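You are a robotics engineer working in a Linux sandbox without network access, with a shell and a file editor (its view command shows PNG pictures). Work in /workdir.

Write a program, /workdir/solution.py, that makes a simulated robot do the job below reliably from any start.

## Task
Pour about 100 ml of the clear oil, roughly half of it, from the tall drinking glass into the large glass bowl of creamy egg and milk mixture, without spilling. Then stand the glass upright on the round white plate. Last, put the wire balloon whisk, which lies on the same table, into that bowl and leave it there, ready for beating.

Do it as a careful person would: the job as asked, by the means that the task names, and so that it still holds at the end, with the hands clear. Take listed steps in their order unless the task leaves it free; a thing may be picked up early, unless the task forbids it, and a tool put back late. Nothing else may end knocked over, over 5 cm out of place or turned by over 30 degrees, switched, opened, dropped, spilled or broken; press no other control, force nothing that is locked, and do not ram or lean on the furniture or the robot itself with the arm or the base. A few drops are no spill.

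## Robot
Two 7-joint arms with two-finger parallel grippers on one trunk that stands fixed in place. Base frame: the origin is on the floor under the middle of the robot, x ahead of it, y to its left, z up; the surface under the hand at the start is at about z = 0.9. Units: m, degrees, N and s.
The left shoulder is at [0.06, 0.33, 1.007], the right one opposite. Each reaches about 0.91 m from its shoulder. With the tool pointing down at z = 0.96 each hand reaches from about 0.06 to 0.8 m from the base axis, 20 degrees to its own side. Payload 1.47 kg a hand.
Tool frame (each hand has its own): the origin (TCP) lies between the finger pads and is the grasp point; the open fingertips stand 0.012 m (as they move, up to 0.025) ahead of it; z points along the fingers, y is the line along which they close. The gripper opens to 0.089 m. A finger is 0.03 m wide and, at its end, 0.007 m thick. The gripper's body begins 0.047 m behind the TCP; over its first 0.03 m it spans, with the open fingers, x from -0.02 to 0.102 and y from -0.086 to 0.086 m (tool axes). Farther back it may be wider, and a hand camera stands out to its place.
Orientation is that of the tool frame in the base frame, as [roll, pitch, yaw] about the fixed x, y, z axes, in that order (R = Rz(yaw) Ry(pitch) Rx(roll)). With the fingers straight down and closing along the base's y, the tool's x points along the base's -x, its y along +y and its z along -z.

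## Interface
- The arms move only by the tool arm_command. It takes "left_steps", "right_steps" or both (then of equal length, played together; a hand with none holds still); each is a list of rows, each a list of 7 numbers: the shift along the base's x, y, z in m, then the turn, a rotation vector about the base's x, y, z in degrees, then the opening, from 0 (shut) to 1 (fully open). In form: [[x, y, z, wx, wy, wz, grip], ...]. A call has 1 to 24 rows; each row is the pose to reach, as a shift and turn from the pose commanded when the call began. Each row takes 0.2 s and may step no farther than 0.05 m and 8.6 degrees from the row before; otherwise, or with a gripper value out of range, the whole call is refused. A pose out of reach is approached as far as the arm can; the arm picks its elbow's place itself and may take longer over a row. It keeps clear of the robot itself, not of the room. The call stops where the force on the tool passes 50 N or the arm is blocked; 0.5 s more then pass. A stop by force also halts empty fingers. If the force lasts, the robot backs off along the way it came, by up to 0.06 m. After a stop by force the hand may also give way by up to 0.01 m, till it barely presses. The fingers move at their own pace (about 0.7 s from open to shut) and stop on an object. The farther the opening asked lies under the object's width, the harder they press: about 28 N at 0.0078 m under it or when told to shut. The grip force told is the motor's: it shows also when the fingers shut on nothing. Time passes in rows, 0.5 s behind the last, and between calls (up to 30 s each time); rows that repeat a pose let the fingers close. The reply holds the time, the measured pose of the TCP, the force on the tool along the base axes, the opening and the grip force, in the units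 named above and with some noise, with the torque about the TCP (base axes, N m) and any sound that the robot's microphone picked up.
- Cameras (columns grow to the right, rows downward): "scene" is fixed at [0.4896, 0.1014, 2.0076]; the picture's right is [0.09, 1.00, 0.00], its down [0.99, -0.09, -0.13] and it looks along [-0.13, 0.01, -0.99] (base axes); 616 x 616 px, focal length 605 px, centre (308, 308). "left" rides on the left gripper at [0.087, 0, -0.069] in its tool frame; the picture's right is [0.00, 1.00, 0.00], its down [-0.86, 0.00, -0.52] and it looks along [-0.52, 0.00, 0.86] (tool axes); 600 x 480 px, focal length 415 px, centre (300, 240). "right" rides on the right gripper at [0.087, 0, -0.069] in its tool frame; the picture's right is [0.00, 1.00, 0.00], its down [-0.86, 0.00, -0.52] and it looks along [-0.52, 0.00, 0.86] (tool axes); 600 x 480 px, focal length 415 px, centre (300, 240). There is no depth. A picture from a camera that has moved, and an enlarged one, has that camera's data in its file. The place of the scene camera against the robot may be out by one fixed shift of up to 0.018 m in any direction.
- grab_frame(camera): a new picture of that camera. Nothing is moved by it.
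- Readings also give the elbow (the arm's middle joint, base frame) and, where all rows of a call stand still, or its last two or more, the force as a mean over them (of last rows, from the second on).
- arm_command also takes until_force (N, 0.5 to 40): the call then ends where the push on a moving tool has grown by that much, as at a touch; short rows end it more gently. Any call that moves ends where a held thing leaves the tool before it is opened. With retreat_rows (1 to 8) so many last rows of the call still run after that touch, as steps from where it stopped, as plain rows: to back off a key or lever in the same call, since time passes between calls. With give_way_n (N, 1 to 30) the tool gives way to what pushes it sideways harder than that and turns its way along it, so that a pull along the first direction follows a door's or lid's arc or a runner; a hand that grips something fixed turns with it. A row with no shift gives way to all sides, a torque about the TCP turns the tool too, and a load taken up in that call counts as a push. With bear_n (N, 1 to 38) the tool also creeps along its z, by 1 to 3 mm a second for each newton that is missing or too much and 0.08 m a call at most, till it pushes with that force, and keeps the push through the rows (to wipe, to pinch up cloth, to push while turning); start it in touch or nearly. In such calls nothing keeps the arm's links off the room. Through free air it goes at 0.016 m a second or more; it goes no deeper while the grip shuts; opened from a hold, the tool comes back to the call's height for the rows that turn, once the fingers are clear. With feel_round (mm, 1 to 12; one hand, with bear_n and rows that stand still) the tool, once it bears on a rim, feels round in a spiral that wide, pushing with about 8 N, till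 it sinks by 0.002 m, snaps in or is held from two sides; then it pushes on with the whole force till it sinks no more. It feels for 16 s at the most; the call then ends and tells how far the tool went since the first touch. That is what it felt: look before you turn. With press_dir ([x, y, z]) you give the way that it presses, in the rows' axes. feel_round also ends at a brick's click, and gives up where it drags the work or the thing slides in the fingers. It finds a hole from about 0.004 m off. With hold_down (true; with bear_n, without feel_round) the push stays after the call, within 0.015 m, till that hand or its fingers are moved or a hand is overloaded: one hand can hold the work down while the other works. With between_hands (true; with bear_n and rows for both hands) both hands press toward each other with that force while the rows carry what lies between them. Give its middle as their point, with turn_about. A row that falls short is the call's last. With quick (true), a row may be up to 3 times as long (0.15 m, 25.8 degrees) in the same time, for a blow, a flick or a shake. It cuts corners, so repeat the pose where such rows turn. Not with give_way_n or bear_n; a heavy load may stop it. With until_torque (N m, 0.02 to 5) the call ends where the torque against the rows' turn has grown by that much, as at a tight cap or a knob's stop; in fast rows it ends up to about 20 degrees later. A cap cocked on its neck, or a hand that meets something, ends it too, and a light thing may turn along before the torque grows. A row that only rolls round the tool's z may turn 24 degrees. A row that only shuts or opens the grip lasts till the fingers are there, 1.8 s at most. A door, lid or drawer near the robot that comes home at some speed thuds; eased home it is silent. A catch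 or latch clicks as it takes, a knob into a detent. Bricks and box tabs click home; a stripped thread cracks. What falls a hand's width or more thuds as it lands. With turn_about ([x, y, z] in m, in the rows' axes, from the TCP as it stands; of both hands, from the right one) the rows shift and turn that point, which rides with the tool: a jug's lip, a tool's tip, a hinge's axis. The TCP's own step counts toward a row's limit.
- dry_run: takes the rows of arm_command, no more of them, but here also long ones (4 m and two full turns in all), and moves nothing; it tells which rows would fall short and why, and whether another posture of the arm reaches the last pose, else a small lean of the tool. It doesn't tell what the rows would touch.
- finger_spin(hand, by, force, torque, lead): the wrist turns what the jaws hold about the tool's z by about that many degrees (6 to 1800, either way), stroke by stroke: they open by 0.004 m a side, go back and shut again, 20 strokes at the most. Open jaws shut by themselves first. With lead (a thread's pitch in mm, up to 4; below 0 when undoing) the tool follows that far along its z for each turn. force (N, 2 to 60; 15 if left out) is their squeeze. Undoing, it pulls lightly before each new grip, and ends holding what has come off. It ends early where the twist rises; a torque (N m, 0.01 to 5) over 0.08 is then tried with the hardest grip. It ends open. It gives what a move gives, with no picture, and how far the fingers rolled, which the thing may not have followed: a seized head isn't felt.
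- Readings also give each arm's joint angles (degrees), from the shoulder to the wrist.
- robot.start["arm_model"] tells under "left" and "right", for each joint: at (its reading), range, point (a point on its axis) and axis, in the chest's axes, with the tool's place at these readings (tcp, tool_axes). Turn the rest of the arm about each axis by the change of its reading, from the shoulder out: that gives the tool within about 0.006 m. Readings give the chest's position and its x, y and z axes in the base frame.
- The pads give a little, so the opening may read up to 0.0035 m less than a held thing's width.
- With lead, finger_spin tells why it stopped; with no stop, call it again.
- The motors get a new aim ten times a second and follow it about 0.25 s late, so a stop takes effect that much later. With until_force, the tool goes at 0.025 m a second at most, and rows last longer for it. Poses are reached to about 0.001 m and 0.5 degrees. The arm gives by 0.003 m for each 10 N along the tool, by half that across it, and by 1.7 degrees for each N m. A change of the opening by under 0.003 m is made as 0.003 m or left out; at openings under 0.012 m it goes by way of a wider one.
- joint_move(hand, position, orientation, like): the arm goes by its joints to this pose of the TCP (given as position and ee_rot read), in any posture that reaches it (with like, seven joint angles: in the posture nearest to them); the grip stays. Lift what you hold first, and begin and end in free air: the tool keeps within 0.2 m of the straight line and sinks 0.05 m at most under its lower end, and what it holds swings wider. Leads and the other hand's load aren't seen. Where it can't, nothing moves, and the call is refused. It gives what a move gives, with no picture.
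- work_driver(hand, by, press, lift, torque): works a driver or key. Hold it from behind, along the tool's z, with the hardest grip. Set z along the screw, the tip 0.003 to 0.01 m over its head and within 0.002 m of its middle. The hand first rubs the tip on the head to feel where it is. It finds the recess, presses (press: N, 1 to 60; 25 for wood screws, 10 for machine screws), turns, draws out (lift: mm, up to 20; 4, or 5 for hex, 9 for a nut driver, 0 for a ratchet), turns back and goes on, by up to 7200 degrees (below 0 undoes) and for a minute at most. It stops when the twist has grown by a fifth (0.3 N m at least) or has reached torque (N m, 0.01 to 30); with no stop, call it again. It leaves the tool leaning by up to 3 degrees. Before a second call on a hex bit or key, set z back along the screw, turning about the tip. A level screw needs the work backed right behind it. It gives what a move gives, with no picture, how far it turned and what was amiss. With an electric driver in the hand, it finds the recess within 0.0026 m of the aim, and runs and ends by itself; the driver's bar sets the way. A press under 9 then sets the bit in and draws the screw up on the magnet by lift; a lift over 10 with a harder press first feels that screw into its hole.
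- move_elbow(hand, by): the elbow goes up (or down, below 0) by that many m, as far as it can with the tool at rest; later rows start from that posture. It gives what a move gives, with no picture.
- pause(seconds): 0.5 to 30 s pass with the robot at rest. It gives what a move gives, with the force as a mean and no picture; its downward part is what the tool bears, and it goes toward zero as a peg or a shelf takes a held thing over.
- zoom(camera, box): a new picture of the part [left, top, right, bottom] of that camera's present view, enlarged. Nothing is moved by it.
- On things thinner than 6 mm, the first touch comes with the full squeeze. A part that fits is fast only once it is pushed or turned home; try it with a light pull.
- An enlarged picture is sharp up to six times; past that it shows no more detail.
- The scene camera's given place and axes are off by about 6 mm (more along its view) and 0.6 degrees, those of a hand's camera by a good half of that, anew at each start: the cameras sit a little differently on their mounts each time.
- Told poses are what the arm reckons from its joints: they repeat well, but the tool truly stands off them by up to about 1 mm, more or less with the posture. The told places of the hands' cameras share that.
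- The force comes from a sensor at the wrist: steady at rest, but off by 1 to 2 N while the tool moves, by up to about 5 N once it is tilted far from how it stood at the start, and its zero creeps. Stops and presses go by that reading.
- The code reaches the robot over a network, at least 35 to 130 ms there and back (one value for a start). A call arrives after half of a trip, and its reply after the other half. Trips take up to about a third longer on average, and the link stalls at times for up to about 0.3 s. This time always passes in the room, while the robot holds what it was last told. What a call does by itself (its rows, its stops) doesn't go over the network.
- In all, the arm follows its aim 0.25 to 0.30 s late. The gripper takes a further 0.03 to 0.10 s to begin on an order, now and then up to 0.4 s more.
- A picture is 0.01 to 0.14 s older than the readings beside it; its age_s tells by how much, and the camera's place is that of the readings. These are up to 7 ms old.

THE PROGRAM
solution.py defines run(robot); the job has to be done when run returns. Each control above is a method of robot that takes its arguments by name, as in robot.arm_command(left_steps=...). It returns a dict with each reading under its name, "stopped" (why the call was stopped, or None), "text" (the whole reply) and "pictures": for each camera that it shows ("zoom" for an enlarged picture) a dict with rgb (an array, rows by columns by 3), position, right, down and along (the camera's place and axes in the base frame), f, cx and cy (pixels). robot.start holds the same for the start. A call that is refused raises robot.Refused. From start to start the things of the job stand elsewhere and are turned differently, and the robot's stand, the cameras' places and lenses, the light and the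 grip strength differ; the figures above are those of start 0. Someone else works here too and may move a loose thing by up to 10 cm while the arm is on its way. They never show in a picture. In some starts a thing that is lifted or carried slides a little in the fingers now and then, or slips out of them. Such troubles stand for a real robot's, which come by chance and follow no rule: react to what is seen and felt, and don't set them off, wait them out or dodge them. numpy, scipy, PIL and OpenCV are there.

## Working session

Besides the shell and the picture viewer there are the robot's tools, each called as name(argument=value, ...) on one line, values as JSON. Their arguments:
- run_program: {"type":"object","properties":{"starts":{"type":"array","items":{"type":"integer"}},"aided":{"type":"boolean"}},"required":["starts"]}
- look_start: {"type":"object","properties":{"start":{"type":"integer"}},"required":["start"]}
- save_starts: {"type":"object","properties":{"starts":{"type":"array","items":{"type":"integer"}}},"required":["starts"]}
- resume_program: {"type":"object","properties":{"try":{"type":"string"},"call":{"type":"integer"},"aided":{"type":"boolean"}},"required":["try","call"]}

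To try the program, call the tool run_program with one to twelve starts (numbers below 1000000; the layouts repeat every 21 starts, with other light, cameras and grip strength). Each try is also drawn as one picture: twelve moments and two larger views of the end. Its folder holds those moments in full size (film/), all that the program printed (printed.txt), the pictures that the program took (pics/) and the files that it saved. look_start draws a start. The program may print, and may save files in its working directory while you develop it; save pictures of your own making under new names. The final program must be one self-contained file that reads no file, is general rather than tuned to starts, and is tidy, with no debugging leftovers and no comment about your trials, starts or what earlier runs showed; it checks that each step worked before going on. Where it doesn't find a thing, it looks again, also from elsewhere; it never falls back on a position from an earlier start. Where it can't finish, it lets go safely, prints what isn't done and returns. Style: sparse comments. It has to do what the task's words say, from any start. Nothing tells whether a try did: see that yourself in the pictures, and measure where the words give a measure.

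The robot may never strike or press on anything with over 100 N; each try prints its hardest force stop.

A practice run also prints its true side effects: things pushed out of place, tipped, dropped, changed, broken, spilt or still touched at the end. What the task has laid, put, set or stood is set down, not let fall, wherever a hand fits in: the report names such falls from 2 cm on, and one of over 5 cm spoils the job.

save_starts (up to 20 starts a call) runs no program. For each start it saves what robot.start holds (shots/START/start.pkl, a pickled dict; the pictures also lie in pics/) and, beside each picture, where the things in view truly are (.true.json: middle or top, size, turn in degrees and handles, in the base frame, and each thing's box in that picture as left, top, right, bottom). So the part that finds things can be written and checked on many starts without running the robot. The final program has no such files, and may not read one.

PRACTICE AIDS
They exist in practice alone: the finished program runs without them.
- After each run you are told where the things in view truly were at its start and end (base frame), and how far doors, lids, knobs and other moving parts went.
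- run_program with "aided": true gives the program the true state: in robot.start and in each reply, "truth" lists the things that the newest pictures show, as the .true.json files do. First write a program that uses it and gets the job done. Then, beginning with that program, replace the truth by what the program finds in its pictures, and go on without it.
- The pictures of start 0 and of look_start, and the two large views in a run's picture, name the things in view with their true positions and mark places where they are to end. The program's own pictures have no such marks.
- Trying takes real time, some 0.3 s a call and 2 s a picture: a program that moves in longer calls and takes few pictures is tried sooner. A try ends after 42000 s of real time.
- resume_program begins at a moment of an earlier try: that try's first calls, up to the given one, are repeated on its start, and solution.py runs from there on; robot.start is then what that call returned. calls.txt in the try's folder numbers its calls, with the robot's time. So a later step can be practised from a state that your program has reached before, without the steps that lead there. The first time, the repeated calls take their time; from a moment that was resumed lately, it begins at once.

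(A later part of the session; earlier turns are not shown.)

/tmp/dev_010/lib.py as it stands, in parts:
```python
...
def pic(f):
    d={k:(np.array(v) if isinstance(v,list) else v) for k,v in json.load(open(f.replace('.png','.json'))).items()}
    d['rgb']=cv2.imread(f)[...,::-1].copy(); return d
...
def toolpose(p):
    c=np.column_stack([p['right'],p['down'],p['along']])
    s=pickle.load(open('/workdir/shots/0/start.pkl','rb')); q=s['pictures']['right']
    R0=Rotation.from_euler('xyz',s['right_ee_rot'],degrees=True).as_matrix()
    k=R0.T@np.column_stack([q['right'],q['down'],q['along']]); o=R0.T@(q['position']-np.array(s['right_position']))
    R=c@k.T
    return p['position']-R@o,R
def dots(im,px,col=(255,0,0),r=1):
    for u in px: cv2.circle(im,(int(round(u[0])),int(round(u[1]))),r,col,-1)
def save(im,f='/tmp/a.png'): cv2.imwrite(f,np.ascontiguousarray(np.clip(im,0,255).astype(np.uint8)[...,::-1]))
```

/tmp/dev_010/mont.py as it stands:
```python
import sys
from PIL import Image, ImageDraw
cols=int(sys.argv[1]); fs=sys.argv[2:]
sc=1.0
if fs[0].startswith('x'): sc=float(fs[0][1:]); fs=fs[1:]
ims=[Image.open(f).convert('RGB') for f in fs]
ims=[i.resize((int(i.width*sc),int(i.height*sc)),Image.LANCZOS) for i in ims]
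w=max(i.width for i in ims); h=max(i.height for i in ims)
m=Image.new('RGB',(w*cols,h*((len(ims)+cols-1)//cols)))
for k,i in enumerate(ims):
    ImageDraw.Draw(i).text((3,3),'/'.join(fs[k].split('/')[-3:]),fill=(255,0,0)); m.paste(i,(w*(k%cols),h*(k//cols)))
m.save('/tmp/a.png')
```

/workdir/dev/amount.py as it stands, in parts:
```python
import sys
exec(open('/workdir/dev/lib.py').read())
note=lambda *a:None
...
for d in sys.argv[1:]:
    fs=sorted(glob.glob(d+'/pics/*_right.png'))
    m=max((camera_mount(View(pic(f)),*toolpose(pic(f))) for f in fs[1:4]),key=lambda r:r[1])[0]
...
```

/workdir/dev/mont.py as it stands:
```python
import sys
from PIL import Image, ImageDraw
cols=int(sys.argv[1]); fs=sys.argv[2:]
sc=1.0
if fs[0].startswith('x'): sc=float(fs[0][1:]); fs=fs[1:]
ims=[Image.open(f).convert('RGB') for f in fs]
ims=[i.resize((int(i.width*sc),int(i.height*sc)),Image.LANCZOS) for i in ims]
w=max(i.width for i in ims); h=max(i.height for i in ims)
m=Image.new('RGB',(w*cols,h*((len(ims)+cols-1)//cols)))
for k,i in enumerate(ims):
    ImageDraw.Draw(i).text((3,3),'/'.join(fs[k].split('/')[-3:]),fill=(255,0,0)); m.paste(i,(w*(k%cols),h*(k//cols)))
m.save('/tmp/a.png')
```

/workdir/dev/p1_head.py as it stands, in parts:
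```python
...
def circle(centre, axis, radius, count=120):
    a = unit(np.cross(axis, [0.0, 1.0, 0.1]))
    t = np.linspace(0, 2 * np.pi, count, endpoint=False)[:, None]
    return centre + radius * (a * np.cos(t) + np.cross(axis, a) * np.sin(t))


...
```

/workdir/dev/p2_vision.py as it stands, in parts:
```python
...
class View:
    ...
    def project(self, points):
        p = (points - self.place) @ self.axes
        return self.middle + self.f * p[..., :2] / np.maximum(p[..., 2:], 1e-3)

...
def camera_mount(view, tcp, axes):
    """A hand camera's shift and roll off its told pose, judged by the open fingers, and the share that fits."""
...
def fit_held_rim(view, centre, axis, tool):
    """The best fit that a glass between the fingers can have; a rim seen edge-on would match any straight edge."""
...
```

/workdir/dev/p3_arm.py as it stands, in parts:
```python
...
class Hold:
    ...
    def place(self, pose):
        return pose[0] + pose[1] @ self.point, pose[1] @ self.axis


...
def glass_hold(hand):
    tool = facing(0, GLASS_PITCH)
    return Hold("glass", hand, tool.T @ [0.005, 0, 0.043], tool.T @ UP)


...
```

View /tmp/a.png

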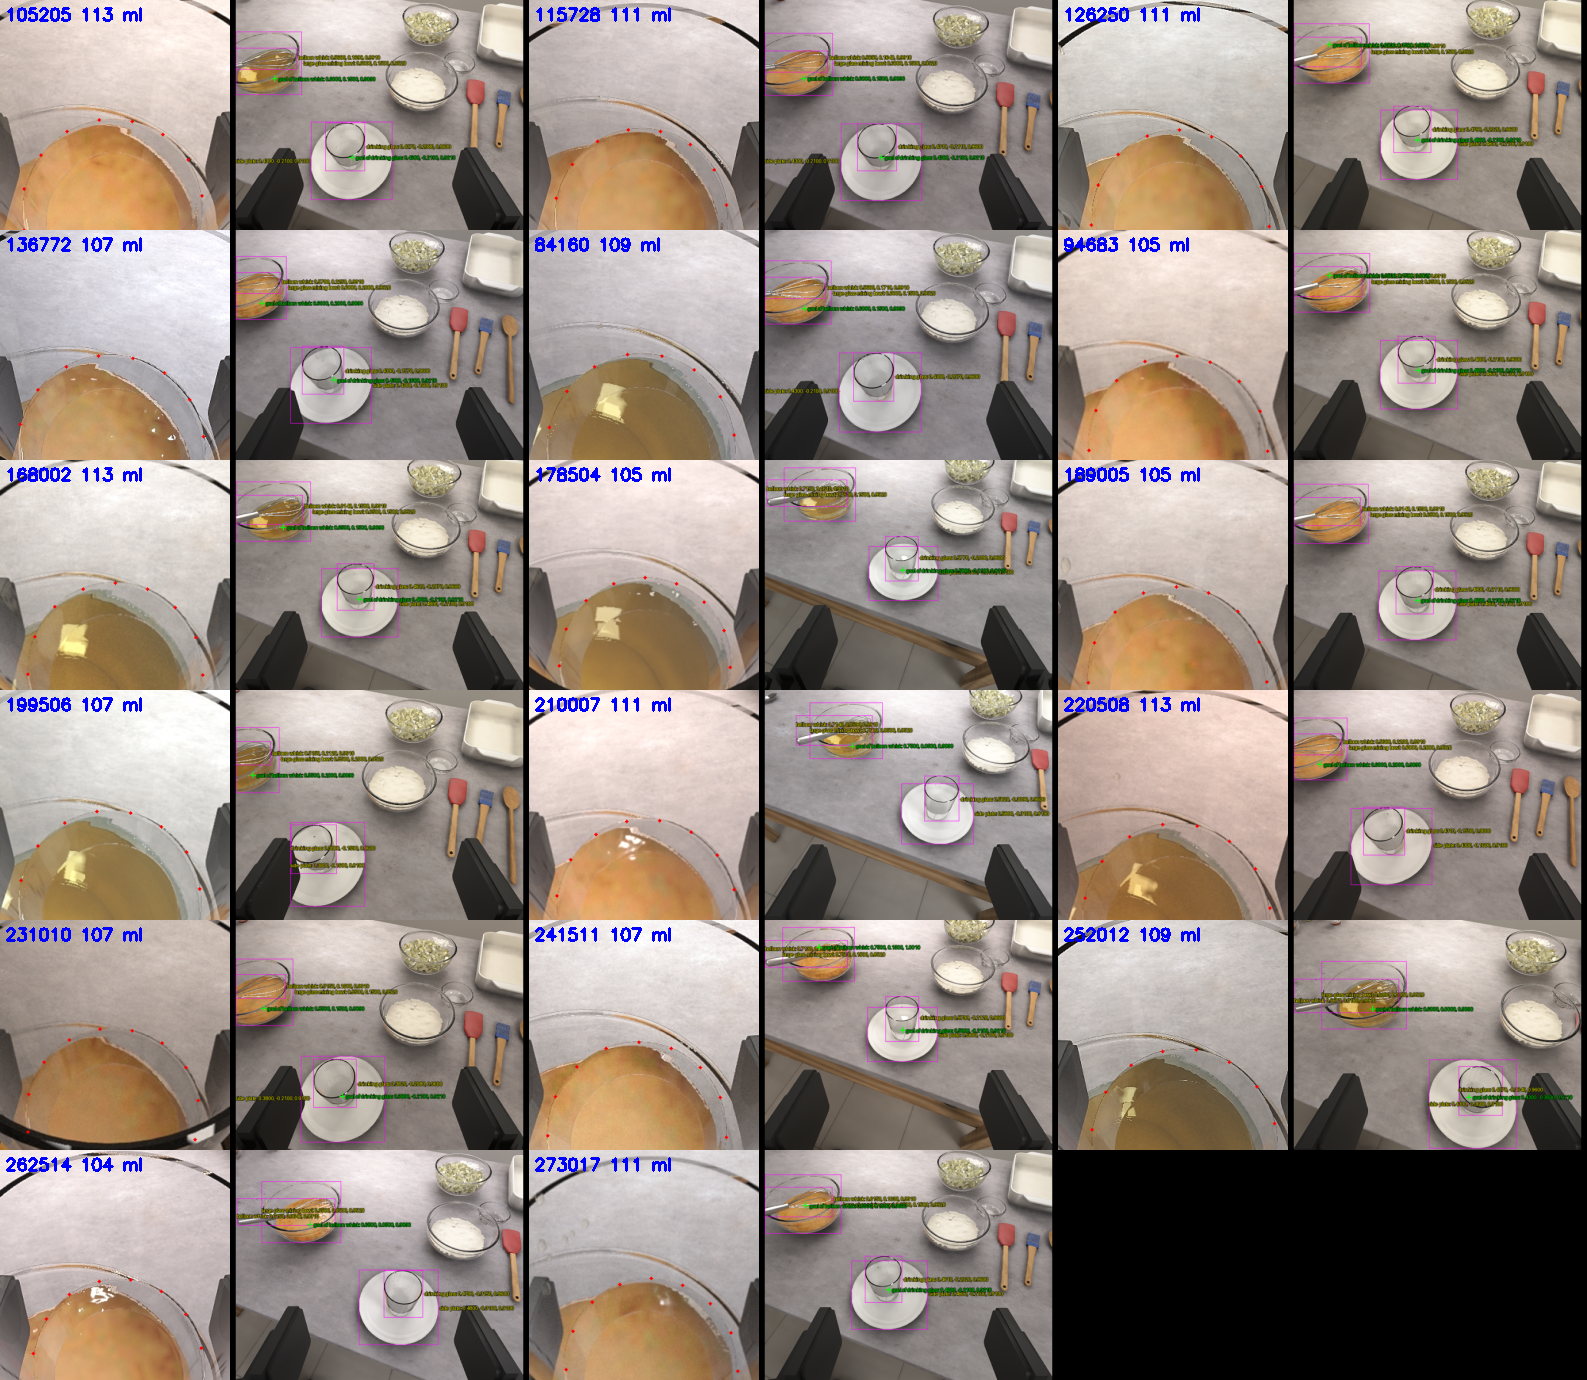

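```bash
cd /workdir/runs; echo "157501:"; cat 024_start157501/printed.txt; ls 024_start157501/pics | grep png | tr '\n' ' '; echo
cat > /tmp/t13.py <<'EOF'
exec(open('/workdir/dev/lib.py').read())
note=lambda *a:None
d='023_start136772'
fs=sorted(glob.glob(d+'/pics/*_right.png'))
m=max((camera_mount(View(pic(f)),*toolpose(pic(f))) for f in fs[1:4]),key=lambda r:r[1])[0]
h=glass_hold('right'); ims=[]
for f in fs[8:-1]:
    p=pic(f); tcp,R=toolpose(p); c,a=h.place((tcp,R)); v=View(p,m)
    out=[fit_held_rim(v,c+k*a,a,R) for k in (0,0.012)]
    print(f[-13:-10],'pitch',np.degrees(np.arcsin(-R[2,2])).round(1),[((R.T@(c-tcp)*1e3).round(1).tolist(),round(float(s),2)) for c,a,s in out])
    if int(f[-13:-10])>70:
        im=p['rgb'].copy(); dots(im,v.project(circle(*out[0][:2],0.04,40)),(255,0,0),3); cv2.putText(im,f[-13:-10],(5,30),0,1,(0,0,255),2)
        ims.append(cv2.resize(im,None,fx=0.45,fy=0.45,interpolation=cv2.INTER_AREA))
while len(ims)%5: ims.append(ims[0]*0)
save(np.vstack([np.hstack(ims[i:i+5]) for i in range(0,len(ims),5)]))
EOF
python3 /tmp/t13.py
```

```text
157501:
000_left.png 000_right.png 000_scene.png 005_scene.png 006_left.png 007_right.png 008_scene.png 009_scene.png 010_scene.png 011_scene.png 014_right.png 016_right.png 017_scene.png 018_left.png 019_right.png 021_right.png 023_right.png 026_right.png 029_right.png 034_right.png 038_right.png 042_right.png 043_scene.png 044_right.png 046_scene.png 047_left.png 048_right.png 049_right.png 052_scene.png 053_left.png 054_right.png 055_right.png 060_right.png 
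030 pitch 15.4 [([43.2, 0.6, -5.3], 0.96), ([42.6, -1.5, -19.1], 0.67)]
035 pitch 14.9 [([43.2, 0.5, -5.4], 0.85), ([53.2, 0.2, -16.9], 0.52)]
039 pitch 15.6 [([43.3, 0.6, -5.3], 0.92), ([56.3, -0.3, -16.4], 0.63)]
042 pitch 15.0 [([43.4, 0.7, -5.2], 0.92), ([43.3, 0.3, -16.5], 0.61)]
045 pitch 15.0 [([43.3, 0.7, -5.3], 0.89), ([59.6, 2.3, -13.4], 0.55)]
049 pitch 15.2 [([44.2, 0.5, -3.9], 0.87), ([43.3, -1.1, -16.0], 0.65)]
050 pitch 15.2 [([44.2, 0.5, -3.9], 0.89), ([46.9, 0.1, -14.0], 0.64)]
055 pitch 10.9 [([44.0, 0.5, -3.9], 0.94), ([43.0, -1.9, -19.7], 0.62)]
056 pitch 10.9 [([44.0, 0.5, -3.9], 0.9), ([43.5, 0.9, -16.2], 0.6)]
061 pitch 6.1 [([44.1, 0.5, -3.9], 0.88), ([43.6, -1.8, -15.6], 0.67)]
073 pitch 13.7 [([49.3, 1.6, -3.4], 0.83), ([49.4, 1.6, -3.4], 0.83)]
077 pitch 12.2 [([49.4, 1.4, -3.6], 0.85), ([49.4, 1.6, -3.4], 0.85)]
080 pitch 12.2 [([49.4, 1.6, -3.4], 0.88), ([49.4, 1.6, -3.4], 0.84)]
084 pitch 11.9 [([49.3, 1.6, -3.4], 0.86), ([49.3, 1.3, -3.6], 0.89)]
086 pitch 11.9 [([49.3, 1.3, -3.6], 0.88), ([49.3, 1.6, -3.4], 0.84)]
090 pitch 12.5 [([45.1, 0.4, -0.5], 0.57), ([62.1, 0.7, -1.9], 0.72)]
091 pitch 12.5 [([44.9, 0.6, -0.5], 0.51), ([62.2, 0.6, -1.9], 0.7)]
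095 pitch 11.2 [([47.3, -1.3, -12.1], 0.48), ([62.2, 0.7, -1.9], 0.67)]
096 pitch 11.2 [([39.1, 0.5, 1.0], 0.47), ([62.2, 0.7, -1.9], 0.64)]
099 pitch 14.7 [([43.1, 0.6, -0.1], 0.47), ([62.2, 0.6, -1.9], 0.62)]
```

View /tmp/a.png

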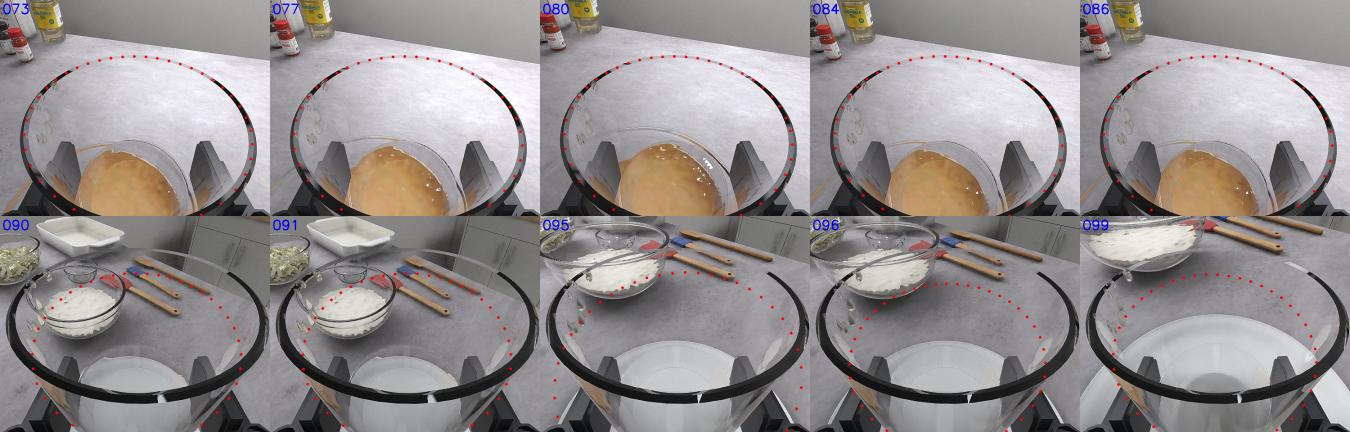

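```bash
cd /workdir/runs/024_start157501/pics; python3 /workdir/dev/mont.py 3 x0.7 052_scene.png 055_right.png 060_right.png
```

```text
(no output)
```

View /tmp/a.png

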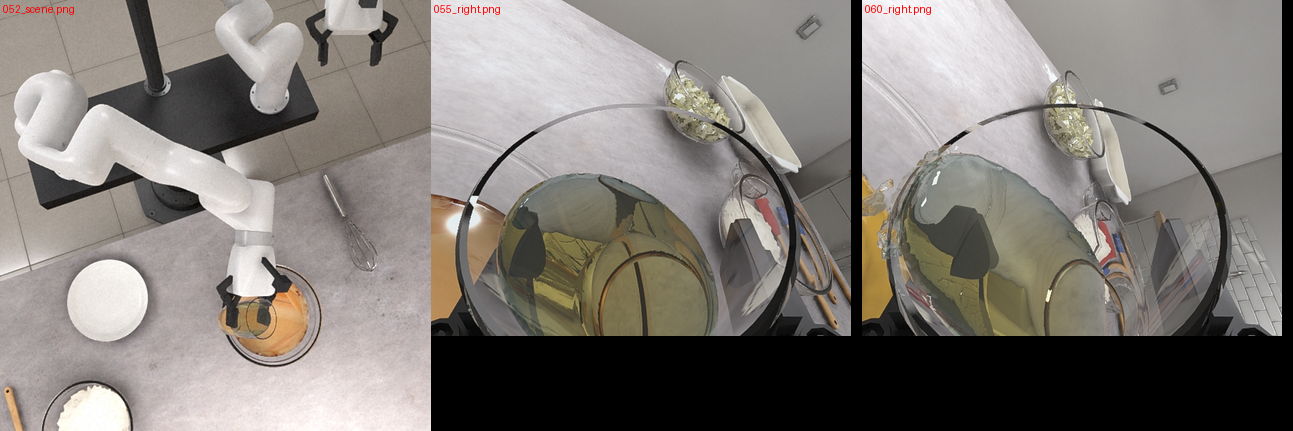

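run_program(starts=[157501])

```text
start 157501: the program ran to its end; ended at 173 s after 117 calls; force stops 0; side effects: none; picture: runs/025_start157501/film.png
truly, at the start (base frame, m): drinking glass middle [0.65, -0.17, 0.954], turned -90.0 degrees; large glass mixing bowl middle [0.7, 0.05, 0.952], turned -90.0 degrees; side plate middle [0.53, -0.31, 0.91], turned -90.0 degrees; balloon whisk middle [0.551, 0.33, 0.922], turned 0.0 degrees
truly, at the end (base frame, m): drinking glass middle [0.531, -0.312, 0.96], turned -154.0 degrees; large glass mixing bowl middle [0.7, 0.05, 0.952], turned -90.0 degrees; side plate middle [0.53, -0.31, 0.91], turned -90.0 degrees; balloon whisk middle [0.666, 0.064, 0.991], turned -31.0 degrees
Poured about 103 ml of 212 ml.
Done.
```

View /workdir/runs/025_start157501/film.png

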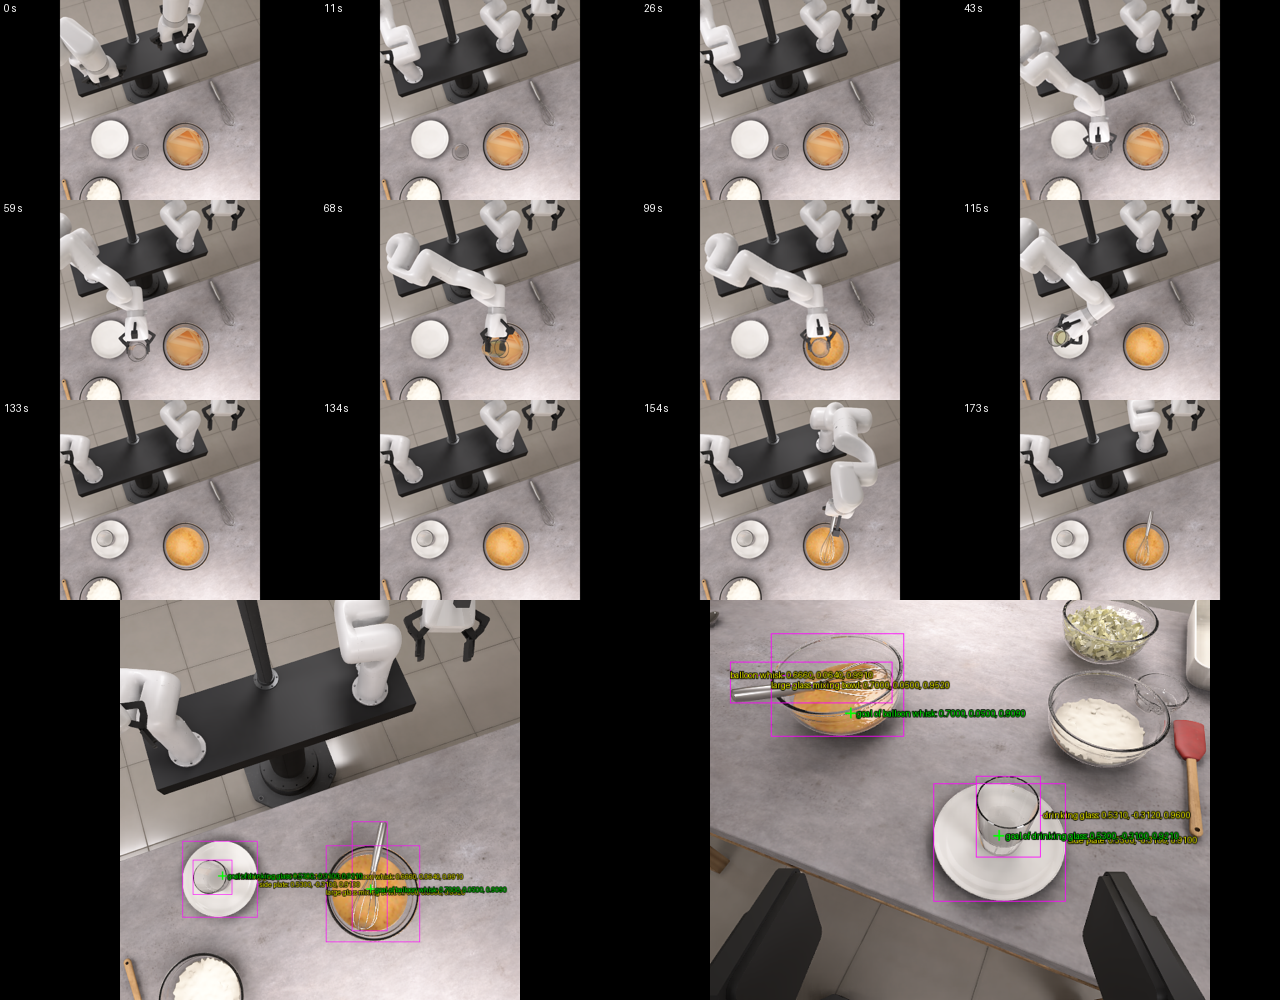

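```bash
cd /workdir; cmp solution.py runs/025_start157501/solution.py && echo same; grep -n '#' solution.py | cut -c1-140; grep -n -E '^(import|from) |print\(' solution.py | cut -c1-140; grep -h -c 'left the tool' runs/02[345]_start*/printed.txt | tr '\n' ' '; echo; grep -h Poured runs/02[345]_start*/printed.txt | awk '{print $3}' | sort -n | tr '\n' ' '
```

```text
same
21:# The least score at which a thing counts as seen: right where it was, within NARROW of that, and anywhere.
25:# Radius and height of each round thing's rim.
32:# The whisk's radius along its axis, from the handle's end to the tip, and how it lies on a table.
97:# ---------------------------------------------------------------- seeing
227:        clear = score > (0.4 if xy[0] - radius > 2 * NEAR_EDGE else 0.55)  # The robot's round foot shows near the edge.
419:# ---------------------------------------------------------------- planning
421:# Balls (x, y, z, radius) that stand for the hand, in the tool frame.
425:# Postures from which the search for an arm's first pose sets out.
641:# ---------------------------------------------------------------- the robot
734:# ---------------------------------------------------------------- the job
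748:    # Finding things
811:    # Planning
870:    # Holding
892:            # The glass tapers, so the opening tells roughly how far it has slid.
921:    # The glass
1082:    # The whisk
1182:    # Getting out of trouble
2:from dataclasses import dataclass
3:from itertools import product
5:import cv2
6:import numpy as np
7:from scipy.optimize import least_squares
8:from scipy.spatial.transform import Rotation
1028:            print("The oil's level does not show; taking the amount wanted for half of it.")
1036:                print("The oil's level does not show after pouring; the amount goes by the tilt alone.")
1040:        print(f"Poured about {full - oil_volume(depth):.0f} ml of {full:.0f} ml.")
1227:            print(f"Trouble: {trouble}.")
1239:        print("Not done: " + ", ".join(name for name, _ in steps) + ".")
1241:        print("Done.")
0 0 0 0 0 0 0 0 3 0 0 1 0 0 0 0 1 0 0 
98 100 100 100 101 102 102 102 103 103 103 105 105 105 105 107 107 107 
```

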